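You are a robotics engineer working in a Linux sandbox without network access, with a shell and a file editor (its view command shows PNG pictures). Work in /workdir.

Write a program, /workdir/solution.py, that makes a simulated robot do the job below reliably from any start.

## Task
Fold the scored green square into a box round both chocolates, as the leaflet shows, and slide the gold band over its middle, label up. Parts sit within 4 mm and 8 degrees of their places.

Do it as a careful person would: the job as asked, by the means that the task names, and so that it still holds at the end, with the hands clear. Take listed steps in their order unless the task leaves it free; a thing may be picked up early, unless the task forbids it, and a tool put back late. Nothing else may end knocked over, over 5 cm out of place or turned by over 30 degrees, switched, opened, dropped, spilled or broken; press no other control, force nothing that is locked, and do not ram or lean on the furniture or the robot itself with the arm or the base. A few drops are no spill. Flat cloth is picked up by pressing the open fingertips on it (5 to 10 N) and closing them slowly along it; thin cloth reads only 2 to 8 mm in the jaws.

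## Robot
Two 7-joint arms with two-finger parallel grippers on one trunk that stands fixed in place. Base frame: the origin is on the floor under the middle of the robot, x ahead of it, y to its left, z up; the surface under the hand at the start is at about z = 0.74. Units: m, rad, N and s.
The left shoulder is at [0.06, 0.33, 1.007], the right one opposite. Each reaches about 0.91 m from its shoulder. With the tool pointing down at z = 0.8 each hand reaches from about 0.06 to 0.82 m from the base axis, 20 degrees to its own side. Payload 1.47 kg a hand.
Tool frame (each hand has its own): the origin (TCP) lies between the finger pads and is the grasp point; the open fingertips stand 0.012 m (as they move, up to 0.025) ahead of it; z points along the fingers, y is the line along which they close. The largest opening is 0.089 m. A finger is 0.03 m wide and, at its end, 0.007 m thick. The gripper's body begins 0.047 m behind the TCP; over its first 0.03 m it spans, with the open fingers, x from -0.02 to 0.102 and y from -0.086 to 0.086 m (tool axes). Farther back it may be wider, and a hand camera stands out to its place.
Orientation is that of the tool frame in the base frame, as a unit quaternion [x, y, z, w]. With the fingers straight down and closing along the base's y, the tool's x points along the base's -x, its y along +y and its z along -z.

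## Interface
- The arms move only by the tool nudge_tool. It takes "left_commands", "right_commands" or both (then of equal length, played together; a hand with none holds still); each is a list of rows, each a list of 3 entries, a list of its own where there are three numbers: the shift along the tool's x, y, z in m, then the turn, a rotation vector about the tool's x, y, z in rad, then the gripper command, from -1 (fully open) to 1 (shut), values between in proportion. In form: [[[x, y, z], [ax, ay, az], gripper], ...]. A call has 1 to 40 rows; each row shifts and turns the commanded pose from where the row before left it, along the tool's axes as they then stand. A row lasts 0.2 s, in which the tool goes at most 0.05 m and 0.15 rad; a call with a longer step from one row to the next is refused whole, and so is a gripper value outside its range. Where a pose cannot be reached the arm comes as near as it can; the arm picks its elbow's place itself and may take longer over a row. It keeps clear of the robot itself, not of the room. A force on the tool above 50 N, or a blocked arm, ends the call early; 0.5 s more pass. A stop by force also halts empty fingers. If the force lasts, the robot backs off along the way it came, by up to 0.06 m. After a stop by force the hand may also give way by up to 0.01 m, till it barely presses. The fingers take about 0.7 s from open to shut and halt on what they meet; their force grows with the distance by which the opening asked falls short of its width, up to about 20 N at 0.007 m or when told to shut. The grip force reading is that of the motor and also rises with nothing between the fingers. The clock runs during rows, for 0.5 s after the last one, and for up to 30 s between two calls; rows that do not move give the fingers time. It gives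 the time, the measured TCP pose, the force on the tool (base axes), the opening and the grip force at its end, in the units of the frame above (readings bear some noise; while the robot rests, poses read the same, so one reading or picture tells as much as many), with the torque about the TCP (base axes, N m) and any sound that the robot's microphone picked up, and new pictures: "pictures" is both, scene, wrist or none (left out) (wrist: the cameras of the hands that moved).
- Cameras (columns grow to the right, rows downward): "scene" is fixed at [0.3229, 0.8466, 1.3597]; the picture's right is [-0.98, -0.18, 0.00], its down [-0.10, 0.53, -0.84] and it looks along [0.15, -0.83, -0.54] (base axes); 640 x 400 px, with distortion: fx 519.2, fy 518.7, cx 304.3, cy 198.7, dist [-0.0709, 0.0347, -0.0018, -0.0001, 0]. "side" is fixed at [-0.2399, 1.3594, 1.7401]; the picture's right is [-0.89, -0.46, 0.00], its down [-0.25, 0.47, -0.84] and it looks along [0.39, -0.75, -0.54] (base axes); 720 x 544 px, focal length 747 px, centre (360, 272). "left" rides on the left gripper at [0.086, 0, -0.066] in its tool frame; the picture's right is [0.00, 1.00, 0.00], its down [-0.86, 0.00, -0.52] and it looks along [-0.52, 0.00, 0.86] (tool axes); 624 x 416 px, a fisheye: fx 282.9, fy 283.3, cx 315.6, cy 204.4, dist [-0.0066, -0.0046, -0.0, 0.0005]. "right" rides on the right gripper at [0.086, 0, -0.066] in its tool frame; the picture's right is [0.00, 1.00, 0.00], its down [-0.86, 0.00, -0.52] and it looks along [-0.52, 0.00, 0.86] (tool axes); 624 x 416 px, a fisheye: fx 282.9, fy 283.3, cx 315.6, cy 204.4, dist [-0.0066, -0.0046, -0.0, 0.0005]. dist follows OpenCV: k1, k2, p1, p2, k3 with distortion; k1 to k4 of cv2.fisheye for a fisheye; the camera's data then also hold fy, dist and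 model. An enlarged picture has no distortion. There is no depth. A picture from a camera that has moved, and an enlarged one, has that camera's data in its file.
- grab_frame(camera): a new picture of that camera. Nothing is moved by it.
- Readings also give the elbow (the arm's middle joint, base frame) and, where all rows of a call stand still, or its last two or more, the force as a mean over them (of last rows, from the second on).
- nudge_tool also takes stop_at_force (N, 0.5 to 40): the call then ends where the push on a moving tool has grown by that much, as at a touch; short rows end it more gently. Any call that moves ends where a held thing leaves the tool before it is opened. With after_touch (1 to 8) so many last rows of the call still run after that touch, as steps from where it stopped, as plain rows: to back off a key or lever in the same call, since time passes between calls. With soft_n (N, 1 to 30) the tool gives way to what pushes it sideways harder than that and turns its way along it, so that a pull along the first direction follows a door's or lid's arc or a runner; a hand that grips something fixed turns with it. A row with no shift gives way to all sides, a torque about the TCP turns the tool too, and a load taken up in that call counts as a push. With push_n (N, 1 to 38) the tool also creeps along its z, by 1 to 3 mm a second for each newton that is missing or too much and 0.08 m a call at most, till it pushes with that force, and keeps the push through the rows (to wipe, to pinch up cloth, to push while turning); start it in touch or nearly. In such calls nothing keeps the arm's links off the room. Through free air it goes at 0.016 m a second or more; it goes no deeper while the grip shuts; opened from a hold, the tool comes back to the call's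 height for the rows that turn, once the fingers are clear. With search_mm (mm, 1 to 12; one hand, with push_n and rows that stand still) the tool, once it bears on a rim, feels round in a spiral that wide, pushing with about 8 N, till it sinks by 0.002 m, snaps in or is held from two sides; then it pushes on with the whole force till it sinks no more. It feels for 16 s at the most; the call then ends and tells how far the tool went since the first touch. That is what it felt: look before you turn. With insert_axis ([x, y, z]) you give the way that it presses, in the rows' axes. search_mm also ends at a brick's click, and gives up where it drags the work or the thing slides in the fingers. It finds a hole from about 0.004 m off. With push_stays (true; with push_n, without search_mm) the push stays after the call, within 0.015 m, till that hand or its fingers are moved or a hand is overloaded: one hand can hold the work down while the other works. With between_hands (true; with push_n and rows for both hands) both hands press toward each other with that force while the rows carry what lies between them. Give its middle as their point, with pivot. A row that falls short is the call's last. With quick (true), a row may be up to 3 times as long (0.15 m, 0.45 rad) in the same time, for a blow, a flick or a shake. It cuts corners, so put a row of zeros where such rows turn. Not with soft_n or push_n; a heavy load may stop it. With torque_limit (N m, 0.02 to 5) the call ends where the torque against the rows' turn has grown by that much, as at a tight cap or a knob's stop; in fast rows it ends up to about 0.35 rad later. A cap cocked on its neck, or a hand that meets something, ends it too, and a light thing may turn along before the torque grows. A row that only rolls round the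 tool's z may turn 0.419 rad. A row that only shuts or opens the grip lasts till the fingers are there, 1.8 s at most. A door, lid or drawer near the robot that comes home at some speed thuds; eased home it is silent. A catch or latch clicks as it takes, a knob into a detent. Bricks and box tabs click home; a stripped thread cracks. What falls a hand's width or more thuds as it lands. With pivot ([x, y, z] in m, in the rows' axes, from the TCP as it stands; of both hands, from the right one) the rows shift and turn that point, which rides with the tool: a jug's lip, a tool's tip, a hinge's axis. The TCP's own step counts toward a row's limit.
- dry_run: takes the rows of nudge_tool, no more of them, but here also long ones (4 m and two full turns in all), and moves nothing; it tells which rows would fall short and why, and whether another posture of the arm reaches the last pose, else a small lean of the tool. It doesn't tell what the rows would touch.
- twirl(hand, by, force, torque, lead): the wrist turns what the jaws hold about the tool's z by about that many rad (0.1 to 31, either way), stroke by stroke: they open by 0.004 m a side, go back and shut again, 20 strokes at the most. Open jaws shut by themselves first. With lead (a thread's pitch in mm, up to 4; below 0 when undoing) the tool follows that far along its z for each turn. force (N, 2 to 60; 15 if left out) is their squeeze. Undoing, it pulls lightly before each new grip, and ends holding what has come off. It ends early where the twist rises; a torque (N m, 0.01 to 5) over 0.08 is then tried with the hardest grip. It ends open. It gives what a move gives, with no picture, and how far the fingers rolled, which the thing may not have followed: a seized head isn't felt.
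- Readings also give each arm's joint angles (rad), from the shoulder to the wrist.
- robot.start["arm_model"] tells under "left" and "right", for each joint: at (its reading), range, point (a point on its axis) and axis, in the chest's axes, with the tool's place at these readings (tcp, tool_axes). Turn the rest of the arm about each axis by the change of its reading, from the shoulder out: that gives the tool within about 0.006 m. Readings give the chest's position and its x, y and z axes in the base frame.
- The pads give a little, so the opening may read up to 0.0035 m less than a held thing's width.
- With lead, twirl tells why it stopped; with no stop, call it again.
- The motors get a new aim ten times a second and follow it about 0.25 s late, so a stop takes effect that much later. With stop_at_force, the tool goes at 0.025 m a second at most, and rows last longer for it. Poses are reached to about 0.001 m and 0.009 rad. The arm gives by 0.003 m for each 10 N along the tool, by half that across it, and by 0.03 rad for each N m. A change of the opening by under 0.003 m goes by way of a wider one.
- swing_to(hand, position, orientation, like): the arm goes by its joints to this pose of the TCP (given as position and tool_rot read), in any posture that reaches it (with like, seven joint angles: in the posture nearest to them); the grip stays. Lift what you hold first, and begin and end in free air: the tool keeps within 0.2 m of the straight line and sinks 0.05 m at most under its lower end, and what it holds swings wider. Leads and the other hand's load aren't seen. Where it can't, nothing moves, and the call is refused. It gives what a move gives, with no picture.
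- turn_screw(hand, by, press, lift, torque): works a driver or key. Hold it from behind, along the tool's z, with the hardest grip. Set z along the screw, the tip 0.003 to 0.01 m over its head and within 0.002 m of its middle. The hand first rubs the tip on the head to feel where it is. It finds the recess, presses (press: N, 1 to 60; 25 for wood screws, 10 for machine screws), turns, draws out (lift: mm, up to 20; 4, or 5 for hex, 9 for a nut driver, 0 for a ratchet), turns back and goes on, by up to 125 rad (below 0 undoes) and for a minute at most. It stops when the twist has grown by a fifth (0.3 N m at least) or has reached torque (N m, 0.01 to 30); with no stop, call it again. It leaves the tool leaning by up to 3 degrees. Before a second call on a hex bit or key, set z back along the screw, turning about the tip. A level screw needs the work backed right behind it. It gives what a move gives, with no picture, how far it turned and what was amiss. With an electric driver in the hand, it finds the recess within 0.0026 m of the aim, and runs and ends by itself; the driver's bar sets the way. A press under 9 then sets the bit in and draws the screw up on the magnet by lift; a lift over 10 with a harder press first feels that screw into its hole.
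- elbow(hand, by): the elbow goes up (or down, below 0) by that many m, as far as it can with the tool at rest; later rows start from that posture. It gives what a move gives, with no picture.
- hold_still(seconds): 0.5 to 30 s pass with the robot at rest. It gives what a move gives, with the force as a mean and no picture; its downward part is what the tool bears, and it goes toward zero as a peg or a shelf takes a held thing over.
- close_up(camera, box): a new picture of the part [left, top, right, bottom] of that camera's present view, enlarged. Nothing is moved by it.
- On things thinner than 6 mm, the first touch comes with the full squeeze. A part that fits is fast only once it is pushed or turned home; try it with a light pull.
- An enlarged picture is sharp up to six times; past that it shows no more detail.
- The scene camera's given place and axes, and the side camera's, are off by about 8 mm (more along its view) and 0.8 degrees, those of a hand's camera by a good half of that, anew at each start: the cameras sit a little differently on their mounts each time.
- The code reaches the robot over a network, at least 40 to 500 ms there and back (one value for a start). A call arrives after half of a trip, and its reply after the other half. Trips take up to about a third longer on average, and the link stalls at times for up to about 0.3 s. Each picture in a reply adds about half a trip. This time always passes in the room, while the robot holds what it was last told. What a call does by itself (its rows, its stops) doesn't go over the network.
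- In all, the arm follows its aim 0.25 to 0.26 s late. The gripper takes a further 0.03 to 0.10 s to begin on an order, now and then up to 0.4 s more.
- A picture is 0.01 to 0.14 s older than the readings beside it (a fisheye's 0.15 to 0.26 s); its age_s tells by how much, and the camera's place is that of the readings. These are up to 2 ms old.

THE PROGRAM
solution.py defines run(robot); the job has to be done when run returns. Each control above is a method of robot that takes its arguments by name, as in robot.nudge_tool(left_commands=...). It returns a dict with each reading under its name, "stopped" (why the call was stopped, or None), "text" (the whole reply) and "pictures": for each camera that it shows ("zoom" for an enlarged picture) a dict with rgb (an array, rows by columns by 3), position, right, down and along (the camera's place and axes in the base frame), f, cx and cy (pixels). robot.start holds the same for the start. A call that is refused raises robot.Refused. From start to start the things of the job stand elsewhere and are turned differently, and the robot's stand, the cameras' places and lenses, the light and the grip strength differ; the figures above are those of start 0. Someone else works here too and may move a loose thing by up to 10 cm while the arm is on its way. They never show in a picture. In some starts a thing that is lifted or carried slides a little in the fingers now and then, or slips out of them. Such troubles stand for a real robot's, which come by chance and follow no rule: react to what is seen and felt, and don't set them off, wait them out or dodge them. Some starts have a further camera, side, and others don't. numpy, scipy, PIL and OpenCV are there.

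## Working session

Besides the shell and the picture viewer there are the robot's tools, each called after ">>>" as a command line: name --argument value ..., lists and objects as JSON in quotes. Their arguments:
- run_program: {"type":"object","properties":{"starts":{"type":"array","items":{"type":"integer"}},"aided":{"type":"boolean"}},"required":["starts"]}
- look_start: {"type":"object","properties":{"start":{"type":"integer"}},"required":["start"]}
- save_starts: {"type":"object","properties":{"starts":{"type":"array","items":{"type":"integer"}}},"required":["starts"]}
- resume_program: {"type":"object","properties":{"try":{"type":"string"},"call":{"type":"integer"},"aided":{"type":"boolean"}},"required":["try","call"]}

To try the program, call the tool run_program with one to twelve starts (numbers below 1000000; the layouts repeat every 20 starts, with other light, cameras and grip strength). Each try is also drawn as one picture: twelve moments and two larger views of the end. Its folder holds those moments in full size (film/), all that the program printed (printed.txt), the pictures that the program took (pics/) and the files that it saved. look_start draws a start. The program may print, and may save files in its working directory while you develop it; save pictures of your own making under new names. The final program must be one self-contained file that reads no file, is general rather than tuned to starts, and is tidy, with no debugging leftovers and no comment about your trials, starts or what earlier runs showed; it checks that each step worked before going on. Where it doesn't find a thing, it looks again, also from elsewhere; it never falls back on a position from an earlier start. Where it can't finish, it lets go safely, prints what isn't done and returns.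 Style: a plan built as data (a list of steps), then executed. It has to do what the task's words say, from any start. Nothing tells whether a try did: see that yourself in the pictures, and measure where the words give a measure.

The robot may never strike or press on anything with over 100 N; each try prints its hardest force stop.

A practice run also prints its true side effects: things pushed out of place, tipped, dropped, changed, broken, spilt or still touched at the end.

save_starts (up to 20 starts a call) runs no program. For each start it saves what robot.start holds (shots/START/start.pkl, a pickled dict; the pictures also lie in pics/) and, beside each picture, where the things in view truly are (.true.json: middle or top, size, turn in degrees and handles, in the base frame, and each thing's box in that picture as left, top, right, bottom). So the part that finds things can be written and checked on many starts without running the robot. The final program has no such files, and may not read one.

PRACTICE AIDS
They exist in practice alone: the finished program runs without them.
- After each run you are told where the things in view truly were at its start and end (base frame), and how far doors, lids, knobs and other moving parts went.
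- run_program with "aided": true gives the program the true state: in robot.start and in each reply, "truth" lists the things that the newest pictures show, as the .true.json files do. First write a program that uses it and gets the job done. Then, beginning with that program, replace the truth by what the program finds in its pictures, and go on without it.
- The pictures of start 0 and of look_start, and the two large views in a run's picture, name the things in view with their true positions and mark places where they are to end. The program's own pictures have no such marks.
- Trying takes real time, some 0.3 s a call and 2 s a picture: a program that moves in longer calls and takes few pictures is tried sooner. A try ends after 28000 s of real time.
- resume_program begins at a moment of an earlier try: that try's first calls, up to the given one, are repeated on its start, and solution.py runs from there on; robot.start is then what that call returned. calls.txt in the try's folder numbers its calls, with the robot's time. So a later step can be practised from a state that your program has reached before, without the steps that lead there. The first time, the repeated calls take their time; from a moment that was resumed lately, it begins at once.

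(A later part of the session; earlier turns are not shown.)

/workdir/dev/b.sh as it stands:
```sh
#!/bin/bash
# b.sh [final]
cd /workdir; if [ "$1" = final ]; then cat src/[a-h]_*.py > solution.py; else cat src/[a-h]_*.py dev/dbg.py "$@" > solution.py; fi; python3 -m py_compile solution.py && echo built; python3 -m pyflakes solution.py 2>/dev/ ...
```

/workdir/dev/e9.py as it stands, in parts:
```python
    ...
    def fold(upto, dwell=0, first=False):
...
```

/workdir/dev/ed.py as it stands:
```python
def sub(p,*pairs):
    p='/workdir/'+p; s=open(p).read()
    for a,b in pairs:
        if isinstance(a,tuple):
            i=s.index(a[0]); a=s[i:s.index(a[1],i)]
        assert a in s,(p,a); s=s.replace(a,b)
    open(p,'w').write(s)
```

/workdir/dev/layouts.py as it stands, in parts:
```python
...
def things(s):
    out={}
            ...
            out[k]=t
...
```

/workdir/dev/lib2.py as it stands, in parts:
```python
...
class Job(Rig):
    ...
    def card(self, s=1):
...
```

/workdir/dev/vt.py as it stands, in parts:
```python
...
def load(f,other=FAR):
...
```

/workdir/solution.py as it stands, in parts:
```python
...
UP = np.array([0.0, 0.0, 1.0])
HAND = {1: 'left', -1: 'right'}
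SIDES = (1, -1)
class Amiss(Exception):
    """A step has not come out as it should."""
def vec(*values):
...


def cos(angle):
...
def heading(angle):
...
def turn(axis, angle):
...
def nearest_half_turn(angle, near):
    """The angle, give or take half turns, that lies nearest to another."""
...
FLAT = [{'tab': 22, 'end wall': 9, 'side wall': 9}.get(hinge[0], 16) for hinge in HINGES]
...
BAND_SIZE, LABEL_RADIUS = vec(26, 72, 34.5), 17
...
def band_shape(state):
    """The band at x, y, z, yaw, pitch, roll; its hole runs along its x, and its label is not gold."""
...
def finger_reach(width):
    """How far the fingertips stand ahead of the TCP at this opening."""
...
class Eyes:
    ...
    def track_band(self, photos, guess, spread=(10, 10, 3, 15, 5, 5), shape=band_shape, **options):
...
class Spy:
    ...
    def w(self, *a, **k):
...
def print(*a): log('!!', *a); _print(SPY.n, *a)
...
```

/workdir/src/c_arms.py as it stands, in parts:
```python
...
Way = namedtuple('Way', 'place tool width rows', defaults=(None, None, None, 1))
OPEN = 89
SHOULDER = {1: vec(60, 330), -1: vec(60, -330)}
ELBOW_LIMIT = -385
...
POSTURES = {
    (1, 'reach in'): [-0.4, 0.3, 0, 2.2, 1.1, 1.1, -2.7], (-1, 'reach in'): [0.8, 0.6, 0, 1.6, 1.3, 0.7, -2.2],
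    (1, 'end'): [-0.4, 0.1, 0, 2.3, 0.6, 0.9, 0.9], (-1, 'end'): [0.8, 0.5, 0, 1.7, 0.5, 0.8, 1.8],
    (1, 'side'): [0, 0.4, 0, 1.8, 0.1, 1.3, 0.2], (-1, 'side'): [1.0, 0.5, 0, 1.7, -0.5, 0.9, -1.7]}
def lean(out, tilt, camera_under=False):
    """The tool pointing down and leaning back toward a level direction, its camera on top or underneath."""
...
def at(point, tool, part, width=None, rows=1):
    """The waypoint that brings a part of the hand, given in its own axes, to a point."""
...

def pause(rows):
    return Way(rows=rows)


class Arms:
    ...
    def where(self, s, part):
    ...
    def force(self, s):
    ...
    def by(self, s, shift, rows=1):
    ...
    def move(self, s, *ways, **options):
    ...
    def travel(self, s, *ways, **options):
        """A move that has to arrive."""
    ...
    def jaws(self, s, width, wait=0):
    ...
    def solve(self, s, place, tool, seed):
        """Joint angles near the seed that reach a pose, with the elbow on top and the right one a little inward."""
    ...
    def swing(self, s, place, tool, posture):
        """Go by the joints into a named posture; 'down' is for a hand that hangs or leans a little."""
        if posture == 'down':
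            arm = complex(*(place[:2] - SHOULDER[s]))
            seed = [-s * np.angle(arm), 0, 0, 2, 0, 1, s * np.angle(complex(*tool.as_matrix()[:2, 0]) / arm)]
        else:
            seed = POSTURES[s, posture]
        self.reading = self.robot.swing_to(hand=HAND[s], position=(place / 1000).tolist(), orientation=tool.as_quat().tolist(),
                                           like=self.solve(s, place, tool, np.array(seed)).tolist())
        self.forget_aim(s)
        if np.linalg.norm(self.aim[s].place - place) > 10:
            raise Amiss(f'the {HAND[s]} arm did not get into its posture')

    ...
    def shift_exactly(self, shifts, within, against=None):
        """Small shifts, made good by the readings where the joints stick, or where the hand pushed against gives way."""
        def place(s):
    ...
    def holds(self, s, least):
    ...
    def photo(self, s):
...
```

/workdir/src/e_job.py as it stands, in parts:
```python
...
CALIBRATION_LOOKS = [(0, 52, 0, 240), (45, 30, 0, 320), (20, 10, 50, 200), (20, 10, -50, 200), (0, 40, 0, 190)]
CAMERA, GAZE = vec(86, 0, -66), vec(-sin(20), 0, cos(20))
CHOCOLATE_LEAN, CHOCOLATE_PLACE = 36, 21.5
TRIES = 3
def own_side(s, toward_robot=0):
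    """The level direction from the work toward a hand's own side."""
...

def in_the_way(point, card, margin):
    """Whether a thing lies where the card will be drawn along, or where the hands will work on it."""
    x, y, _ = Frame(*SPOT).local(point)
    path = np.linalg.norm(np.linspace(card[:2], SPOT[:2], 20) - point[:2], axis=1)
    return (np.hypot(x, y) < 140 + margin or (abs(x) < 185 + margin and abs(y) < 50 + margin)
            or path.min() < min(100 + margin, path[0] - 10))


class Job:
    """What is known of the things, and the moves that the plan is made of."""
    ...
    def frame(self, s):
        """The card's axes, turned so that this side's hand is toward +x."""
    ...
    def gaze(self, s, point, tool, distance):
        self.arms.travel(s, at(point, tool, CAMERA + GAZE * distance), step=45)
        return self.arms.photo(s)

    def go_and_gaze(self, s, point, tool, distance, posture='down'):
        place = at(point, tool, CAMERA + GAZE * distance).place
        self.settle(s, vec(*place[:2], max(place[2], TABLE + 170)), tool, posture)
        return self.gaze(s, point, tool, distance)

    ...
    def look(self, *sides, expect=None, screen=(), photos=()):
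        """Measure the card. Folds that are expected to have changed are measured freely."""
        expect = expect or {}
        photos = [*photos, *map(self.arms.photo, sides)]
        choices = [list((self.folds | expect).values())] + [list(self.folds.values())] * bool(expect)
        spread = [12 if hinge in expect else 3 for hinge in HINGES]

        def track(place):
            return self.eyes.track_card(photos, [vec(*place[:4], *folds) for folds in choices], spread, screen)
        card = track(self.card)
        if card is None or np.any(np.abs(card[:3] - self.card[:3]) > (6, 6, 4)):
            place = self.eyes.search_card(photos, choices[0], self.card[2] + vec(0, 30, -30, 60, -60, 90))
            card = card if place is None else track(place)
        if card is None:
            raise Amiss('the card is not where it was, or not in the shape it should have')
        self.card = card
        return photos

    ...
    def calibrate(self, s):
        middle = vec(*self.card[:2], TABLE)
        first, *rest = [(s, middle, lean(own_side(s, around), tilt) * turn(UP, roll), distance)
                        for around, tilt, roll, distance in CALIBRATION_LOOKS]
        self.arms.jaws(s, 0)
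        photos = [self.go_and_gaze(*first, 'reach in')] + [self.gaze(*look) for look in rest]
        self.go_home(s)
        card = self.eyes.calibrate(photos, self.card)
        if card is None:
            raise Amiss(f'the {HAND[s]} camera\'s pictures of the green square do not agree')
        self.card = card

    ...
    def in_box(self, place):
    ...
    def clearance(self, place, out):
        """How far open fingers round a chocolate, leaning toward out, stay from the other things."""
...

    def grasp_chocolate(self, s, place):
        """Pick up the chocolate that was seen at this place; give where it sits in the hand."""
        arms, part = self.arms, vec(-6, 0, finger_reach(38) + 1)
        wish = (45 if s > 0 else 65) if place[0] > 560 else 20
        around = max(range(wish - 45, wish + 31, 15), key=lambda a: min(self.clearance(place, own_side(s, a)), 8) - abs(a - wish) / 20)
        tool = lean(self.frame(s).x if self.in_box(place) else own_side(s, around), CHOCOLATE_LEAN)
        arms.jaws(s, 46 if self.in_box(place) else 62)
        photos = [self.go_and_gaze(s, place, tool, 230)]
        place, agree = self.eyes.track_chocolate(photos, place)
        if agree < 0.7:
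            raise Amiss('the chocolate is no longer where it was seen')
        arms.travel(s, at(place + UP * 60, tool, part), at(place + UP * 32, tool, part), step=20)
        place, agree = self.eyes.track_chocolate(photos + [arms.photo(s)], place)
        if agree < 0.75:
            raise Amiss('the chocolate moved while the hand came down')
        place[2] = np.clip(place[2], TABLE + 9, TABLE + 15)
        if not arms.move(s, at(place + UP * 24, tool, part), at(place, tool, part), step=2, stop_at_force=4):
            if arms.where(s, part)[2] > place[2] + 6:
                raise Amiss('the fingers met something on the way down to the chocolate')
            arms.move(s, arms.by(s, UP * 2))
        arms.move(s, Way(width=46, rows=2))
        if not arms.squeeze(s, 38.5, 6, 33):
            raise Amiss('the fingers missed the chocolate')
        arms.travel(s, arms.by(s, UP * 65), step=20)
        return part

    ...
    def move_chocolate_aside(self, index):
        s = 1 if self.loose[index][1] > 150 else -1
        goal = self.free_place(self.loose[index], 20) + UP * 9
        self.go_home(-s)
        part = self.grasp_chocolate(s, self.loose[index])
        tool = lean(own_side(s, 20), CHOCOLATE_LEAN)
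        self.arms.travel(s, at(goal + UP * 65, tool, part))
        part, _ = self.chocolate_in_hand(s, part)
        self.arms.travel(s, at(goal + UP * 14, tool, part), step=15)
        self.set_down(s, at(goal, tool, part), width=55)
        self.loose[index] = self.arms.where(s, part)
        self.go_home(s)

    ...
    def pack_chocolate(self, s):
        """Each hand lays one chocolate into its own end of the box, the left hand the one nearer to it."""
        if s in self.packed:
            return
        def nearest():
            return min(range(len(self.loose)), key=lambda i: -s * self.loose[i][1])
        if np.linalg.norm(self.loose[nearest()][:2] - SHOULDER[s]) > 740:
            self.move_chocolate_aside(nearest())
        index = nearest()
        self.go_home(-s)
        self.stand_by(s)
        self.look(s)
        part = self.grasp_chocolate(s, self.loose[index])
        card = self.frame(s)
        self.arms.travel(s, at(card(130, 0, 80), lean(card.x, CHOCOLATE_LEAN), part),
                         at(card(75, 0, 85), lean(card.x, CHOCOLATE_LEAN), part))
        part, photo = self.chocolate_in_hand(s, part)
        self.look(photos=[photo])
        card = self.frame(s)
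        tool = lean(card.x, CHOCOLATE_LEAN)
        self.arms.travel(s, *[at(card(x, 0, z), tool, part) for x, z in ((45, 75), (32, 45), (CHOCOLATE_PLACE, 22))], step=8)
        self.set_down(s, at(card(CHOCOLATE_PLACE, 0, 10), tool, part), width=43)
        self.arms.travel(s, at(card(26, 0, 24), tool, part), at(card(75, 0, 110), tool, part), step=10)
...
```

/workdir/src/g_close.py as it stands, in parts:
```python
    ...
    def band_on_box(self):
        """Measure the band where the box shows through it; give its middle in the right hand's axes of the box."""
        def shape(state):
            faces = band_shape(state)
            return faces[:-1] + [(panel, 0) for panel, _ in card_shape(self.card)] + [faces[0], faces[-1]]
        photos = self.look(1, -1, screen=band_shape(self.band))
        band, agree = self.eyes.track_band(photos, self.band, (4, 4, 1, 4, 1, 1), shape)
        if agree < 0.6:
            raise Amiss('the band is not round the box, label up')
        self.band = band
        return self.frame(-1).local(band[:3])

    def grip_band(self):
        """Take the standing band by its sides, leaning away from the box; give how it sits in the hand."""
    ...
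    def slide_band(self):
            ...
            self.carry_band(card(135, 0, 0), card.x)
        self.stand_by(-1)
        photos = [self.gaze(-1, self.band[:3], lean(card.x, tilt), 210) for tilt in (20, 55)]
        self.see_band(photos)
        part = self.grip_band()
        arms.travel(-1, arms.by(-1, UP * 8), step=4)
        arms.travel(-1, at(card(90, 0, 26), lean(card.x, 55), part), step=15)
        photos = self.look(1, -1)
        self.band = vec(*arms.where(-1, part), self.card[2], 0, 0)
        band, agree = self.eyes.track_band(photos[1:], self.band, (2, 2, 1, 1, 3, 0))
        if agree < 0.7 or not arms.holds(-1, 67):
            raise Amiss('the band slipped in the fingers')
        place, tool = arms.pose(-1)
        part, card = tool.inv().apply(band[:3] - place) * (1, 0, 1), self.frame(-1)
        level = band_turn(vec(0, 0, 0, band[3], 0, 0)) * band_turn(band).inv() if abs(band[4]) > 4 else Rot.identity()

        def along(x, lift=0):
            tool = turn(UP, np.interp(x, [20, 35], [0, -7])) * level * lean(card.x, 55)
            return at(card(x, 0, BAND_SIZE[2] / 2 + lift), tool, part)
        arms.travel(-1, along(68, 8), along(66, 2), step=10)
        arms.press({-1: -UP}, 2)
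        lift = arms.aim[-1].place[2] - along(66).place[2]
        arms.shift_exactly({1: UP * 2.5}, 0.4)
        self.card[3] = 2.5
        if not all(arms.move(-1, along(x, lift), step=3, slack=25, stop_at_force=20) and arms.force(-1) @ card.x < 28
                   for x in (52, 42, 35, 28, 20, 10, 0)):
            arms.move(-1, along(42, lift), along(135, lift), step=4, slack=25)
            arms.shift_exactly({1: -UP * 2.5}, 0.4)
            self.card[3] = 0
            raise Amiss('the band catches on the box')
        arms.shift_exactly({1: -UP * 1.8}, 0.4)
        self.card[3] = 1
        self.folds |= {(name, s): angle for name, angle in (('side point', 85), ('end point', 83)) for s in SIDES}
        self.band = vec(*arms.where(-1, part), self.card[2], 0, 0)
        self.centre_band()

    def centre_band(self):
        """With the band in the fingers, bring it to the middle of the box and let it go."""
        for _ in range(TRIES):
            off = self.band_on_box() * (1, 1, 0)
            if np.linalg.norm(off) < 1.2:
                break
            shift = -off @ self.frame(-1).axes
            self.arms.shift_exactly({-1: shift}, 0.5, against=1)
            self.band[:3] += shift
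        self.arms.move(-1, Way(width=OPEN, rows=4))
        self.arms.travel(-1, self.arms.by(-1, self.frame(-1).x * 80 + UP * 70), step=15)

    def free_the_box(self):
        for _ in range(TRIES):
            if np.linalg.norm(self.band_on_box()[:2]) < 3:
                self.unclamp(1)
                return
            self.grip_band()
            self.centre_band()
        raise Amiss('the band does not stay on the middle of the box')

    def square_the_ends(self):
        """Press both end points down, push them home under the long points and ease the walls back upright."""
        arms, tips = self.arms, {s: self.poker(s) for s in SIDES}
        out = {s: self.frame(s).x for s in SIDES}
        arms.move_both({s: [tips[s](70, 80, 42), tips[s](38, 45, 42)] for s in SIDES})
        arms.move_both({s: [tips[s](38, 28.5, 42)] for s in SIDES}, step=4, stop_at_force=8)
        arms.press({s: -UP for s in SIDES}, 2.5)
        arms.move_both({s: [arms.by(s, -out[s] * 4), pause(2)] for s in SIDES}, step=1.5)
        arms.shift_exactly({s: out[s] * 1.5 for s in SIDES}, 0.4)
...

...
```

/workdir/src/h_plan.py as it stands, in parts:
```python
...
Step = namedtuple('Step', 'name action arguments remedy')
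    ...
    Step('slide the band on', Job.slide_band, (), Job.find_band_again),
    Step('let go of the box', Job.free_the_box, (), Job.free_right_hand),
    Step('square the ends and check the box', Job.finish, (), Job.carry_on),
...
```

View /workdir/dev/m.png

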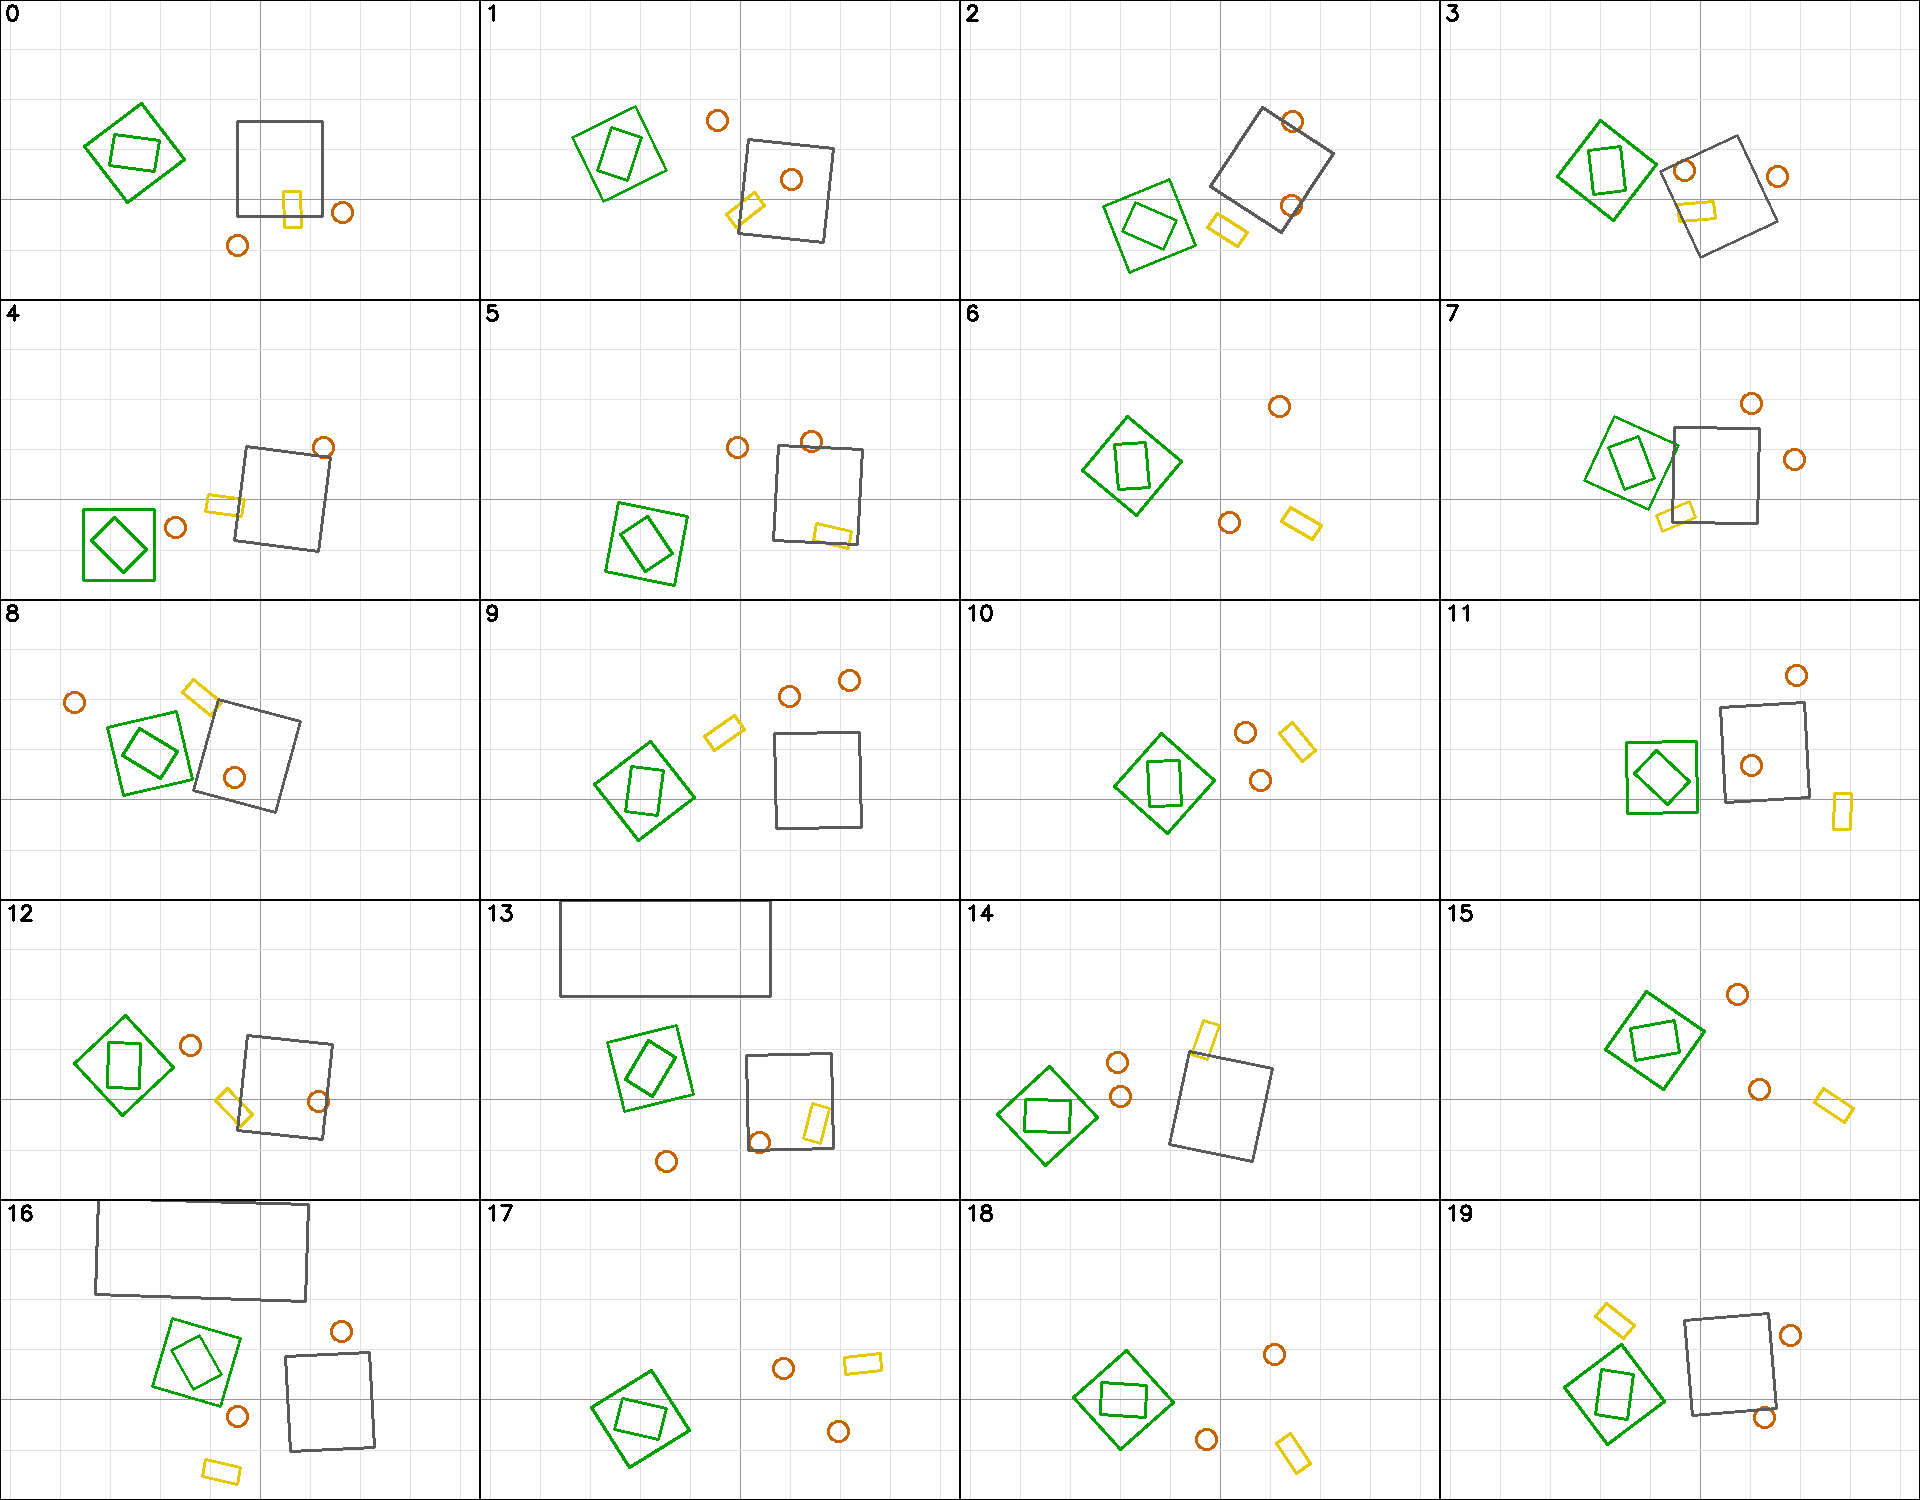

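```bash
cd /workdir; python3 - <<'E'
import sys; sys.path.insert(0,'dev')
from ed import sub
sub('src/c_arms.py',
("SHOULDER = {1: vec(60, 330), -1: vec(60, -330)}","SHOULDER = {1: vec(60, 330, 1007), -1: vec(60, -330, 1007)}\nWRIST = vec(0, 0, -247)"),
("complex(*(place[:2] - SHOULDER[s]))","complex(*(place - SHOULDER[s])[:2])"),
("def pause(rows):",'''def cramp(s, way):
    """By how much a waypoint brings the wrist nearer to the shoulder than the arm can well fold."""
    return max(265 - np.linalg.norm(way.place + way.tool.apply(WRIST) - SHOULDER[s]), 0)


def pause(rows):'''))
sub('src/e_job.py',
("def in_the_way(",'''def gazing(point, tool, distance):
    """The waypoint from which a hand's camera looks at a point."""
    return at(point, tool, CAMERA + GAZE * distance)


def in_the_way('''),
("self.arms.travel(s, at(point, tool, CAMERA + GAZE * distance), step=45)","self.arms.travel(s, gazing(point, tool, distance), step=45)"),
("place = at(point, tool, CAMERA + GAZE * distance).place","place = gazing(point, tool, distance).place"),
(("        first, *rest = [(s, middle","        self.arms.jaws(s, 0)"),'''
        def look(around, tilt, roll, distance):
            tools = [turn([0, 1, 0], ahead) * lean(own_side(s, around), tilt) * turn(UP, roll) for ahead in range(0, 41, 4)]
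            return s, middle, min(tools, key=lambda tool: cramp(s, gazing(middle, tool, distance))), distance
        first, *rest = [look(*values) for values in CALIBRATION_LOOKS]
'''),
("if card is None or np.any(np.abs(card[:3] - self.card[:3]) > (6, 6, 4)):","if not self.clamping and (card is None or np.any(np.abs(card[:3] - self.card[:3]) > (6, 6, 4))):"),
(("    def grasp_chocolate(","        arms.jaws(s, 46 if"),'''    def way_to_grasp(self, s, place):
        """The level direction to lean toward over a chocolate: clear of the other things, and easy for the arm."""
        wish = (45 if s > 0 else 65) if place[0] > 560 else 20

        def merit(around):
            out = own_side(s, around)
            look = gazing(place, lean(out, CHOCOLATE_LEAN), 230)
            return min(self.clearance(place, out), 8) - abs(around - wish) / 20 - cramp(s, look)
        return self.frame(s).x if self.in_box(place) else own_side(s, max(range(wish - 75, wish + 31, 15), key=merit))

    def grasp_chocolate(self, s, place):
        """Pick up the chocolate that was seen at this place; give where it sits in the hand."""
        arms, part = self.arms, vec(-6, 0, finger_reach(38) + 1)
        tool = lean(self.way_to_grasp(s, place), CHOCOLATE_LEAN)
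'''),
("arms.travel(s, arms.by(s, UP * 65), step=20)","arms.travel(s, arms.by(s, UP * 85), step=20)"),
("self.arms.travel(s, at(goal + UP * 65, tool, part))","self.arms.travel(s, at(goal + UP * 85, tool, part))"),
("at(card(130, 0, 80), lean(card.x, CHOCOLATE_LEAN), part),","at(card(130, 0, 95), lean(card.x, CHOCOLATE_LEAN), part),"),
("np.linalg.norm(self.loose[nearest()][:2] - SHOULDER[s]) > 740","np.linalg.norm((self.loose[nearest()] - SHOULDER[s])[:2]) > 740"))
sub('src/g_close.py',
(("        photos = self.look(1, -1, screen=band_shape(self.band))","        if agree < 0.6:\n            raise Amiss('the band is not round"),
'''        photos = [self.arms.photo(s) for s in SIDES]
        band, _ = self.eyes.track_band(photos, self.band, (15, 15, 1, 4, 1, 1), shape)
        self.look(photos=photos, screen=band_shape(band))
        band, agree = self.eyes.track_band(photos, band, (4, 4, 1, 4, 1, 1), shape)
'''),
("            return at(card(x, 0, BAND_SIZE[2] / 2 + lift), tool, part)","            return at(card(x, 0, BAND_SIZE[2] / 2 + lift), tool, part)"),
(("        if not all(arms.move(-1, along(x, lift)","            arms.move(-1, along(42, lift), along(135"),
'''        if not all(arms.move(-1, along(x, lift + 1.8 * (x < 50)), step=3, slack=25, stop_at_force=20) and arms.force(-1) @ card.x < 28
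                   for x in (52, 44, 35, 28, 20, 10, 0)):
'''),
("        arms.shift_exactly({1: -UP * 1.8}, 0.4)\n","        arms.move(-1, along(0, lift), slack=25)\n        arms.shift_exactly({1: -UP * 1.8}, 0.4)\n"),
("        self.band = vec(*arms.where(-1, part), self.card[2], 0, 0)\n        self.centre_band()\n","        self.band = vec(*arms.where(-1, part), self.card[2], 0, 0)\n"),
(("    def centre_band(self):","    def square_the_ends"),'''    def centre_band(self):
        """Bring the band to the middle of the box, let it go and see that it stays there."""
        arms = self.arms
        off = self.band_on_box() * (1, 1, 0)
        if not arms.holds(-1, 67):
            self.grip_band()
        for _ in range(TRIES):
            if np.linalg.norm(off) < 1.2:
                break
            shift = -off @ self.frame(-1).axes
            arms.shift_exactly({-1: shift}, 0.5, against=1)
            self.band[:3] += shift
            off = self.band_on_box() * (1, 1, 0)
        arms.move(-1, Way(width=OPEN, rows=4))
        arms.travel(-1, arms.by(-1, self.frame(-1).x * 80 + UP * 70), step=15)
        if np.linalg.norm(self.band_on_box()[:2]) > 3:
            raise Amiss('the band does not stay on the middle of the box')

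'''))
sub('src/h_plan.py',("    Step('let go of the box', Job.free_the_box, (), Job.free_right_hand),","    Step('centre the band', Job.centre_band, (), Job.carry_on),\n    Step('let go of the box', Job.let_go, (1,), Job.carry_on),"))
E
dev/b.sh final; cat > dev/reach.py <<'E'
import pickle,sys,types
sys.path.insert(0,'/workdir/dev')
from layouts import things
exec(open('/workdir/solution.py').read())
np.set_printoptions(precision=1,suppress=True,linewidth=170)
for S in range(20):
    st=pickle.load(open(f'/workdir/shots/{S}/start.pkl','rb'))
    j=Job(types.SimpleNamespace(start=st)); T=things(S); A=j.arms
    c=T['scored green square']; j.card=vec(*np.multiply(c['centre'][:2],1000),c['yaw'],0,*FLAT)
    b=T['gold paper band']; j.band=vec(*np.multiply(b['centre'],1000),b['yaw'],0,0)
    j.loose=[np.multiply(t['centre'],1000) for k,t in T.items() if 'choc' in k]
    out=[]
    def chk(name,s,w,seed=None):
        if seed is None:
            arm=complex(*(w.place-SHOULDER[s])[:2]); seed=[-s*np.angle(arm),0,0,2,0,1,s*np.angle(complex(*w.tool.as_matrix()[:2,0])/arm)]
        q=A.solve(s,w.place,w.tool,np.array(seed,float)); lo,hi=np.transpose(st['arm_model'][HAND[s]]['range'])
        m=np.minimum(q-lo,hi-q); d=np.linalg.norm(w.place+w.tool.apply(WRIST)-SHOULDER[s])
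        if m.min()<0.2 or d>690: out.append(f'{name}{s:+d} d{d:.0f} q{q}')
        return q
    for s in SIDES:
        q=[POSTURES[s,'reach in']]; n=[0]
        def g(s,p,t,d,*a): q[0]=chk(f'cal{n[0]}',s,gazing(p,t,d),q[0]); n[0]+=1
        j.go_and_gaze=j.gaze=g; A.jaws=lambda *a:0; j.go_home=lambda s:0; j.eyes.calibrate=lambda p,c:c
        j.calibrate(s)
    aside=[in_the_way(p,j.card,20) for p in j.loose]
    for i,p in enumerate(j.loose):
        s=(1 if p[1]>150 else -1) if aside[i] else (1 if p[1]>j.loose[1-i][1] and np.linalg.norm((p-SHOULDER[1])[:2])<740 else -1)
        o=j.way_to_grasp(s,p); t=lean(o,36); w=gazing(p,t,230)
        q=chk('chocL',s,w._replace(place=vec(*w.place[:2],910))); q=chk('chocG',s,w,q); q=chk('choc',s,at(p,t,vec(-6,0,25)),q); chk('chocU',s,at(p+UP*85,t,vec(-6,0,25)),q)
        out.append(f'[{s:+d} {np.degrees(np.arctan2(o[1],o[0])):.0f} cl{j.clearance(p,o):.0f}]')
    side=nearest_half_turn(j.band[3],260); t=lean(heading(side),np.interp(j.band[0],[450,520],[0,30])*max(cos(side-190),0))
    q=chk('bandG',-1,gazing(j.band[:3],t,230)); chk('band',-1,at(j.band[:3],t,vec(0,0,12)),q)
    q=chk('bring',1,Way(j.frame(1)(0,0,200),lean(heading(nearest_half_turn(j.card[2],100)-90),0,True)))
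    chk('bring',1,Way(j.frame(1)(0,0,20),lean(heading(nearest_half_turn(j.card[2],100)-90),0,True)),q)
    print(S,*out)
E
python3 dev/reach.py
```

```text
built
0 [-1 -100 cl56] [+1 75 cl62]
1 [-1 -100 cl28] [+1 120 cl117]
2 [+1 120 cl64] [-1 -100 cl102]
3 [-1 -100 cl96] [+1 120 cl11]
4 cal3-1 d599 q[ 0.5  1.1  1.3  1.6  1.6 -1.1 -3.1] cal4-1 d471 q[ 0.1  1.4  1.5  1.7  1.7 -0.8 -3.1] [+1 90 cl38] [-1 -100 cl149] bring+1 d255 q[ 0.2 -0.2 -0.   3.  -0.   0.3 -0.6]
5 cal2-1 d508 q[ 0.9  0.7  0.4  1.3  2.9 -1.  -2.4] cal3-1 d516 q[ 0.3  1.2  1.5  1.8  1.6 -1.3 -3.1] cal4-1 d402 q[-0.2  1.2  1.5  2.1  1.8 -0.6 -3.1] [-1 -100 cl105] [+1 120 cl96]
6 [-1 -145 cl146] [+1 105 cl84]
7 [+1 145 cl71] [-1 -100 cl79]
8 [-1 -100 cl86] [+1 145 cl174] bandG-1 d722 q[ 0.7  1.  -0.   0.6  0.   1.5 -1.8] band-1 d704 q[ 0.7  1.1 -0.   0.9  0.   1.1 -1.8]
9 [-1 -145 cl55] [+1 145 cl51]
10 [+1 120 cl35] [-1 -100 cl24]
11 [-1 -145 cl122] [+1 120 cl130]
12 [-1 -100 cl107] [-1 -100 cl47]
13 [-1 -85 cl48] [+1 75 cl137]
14 cal3-1 d680 q[ 0.7  1.1  1.1  1.4  1.6 -0.8 -3.1] cal4-1 d556 q[ 0.3  1.4  1.5  1.4  1.6 -0.8 -3.1] [+1 90 cl4] [+1 45 cl13]
15 [+1 145 cl112] [-1 -100 cl72]
16 [+1 90 cl44] [-1 -100 cl203]
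17 [+1 120 cl84] [-1 -100 cl71]
18 [+1 90 cl124] [-1 -100 cl110]
19 [+1 120 cl110] [-1 -100 cl107] bandG-1 d722 q[ 0.8  1.   0.   0.6 -0.   1.5 -1.7] band-1 d706 q[ 0.8  1.1  0.   0.9 -0.   1.1 -1.7]
```

```bash
cd /workdir; python3 - <<'E'
import sys; sys.path.insert(0,'dev')
from ed import sub
sub('src/e_job.py',("if not self.clamping and (card is None or np.any(np.abs(card[:3] - self.card[:3]) > (6, 6, 4))):","if not (self.clamping or screen) and (card is None or np.any(np.abs(card[:3] - self.card[:3]) > (6, 6, 4))):"))
E
dev/b.sh
```

```text
built
```

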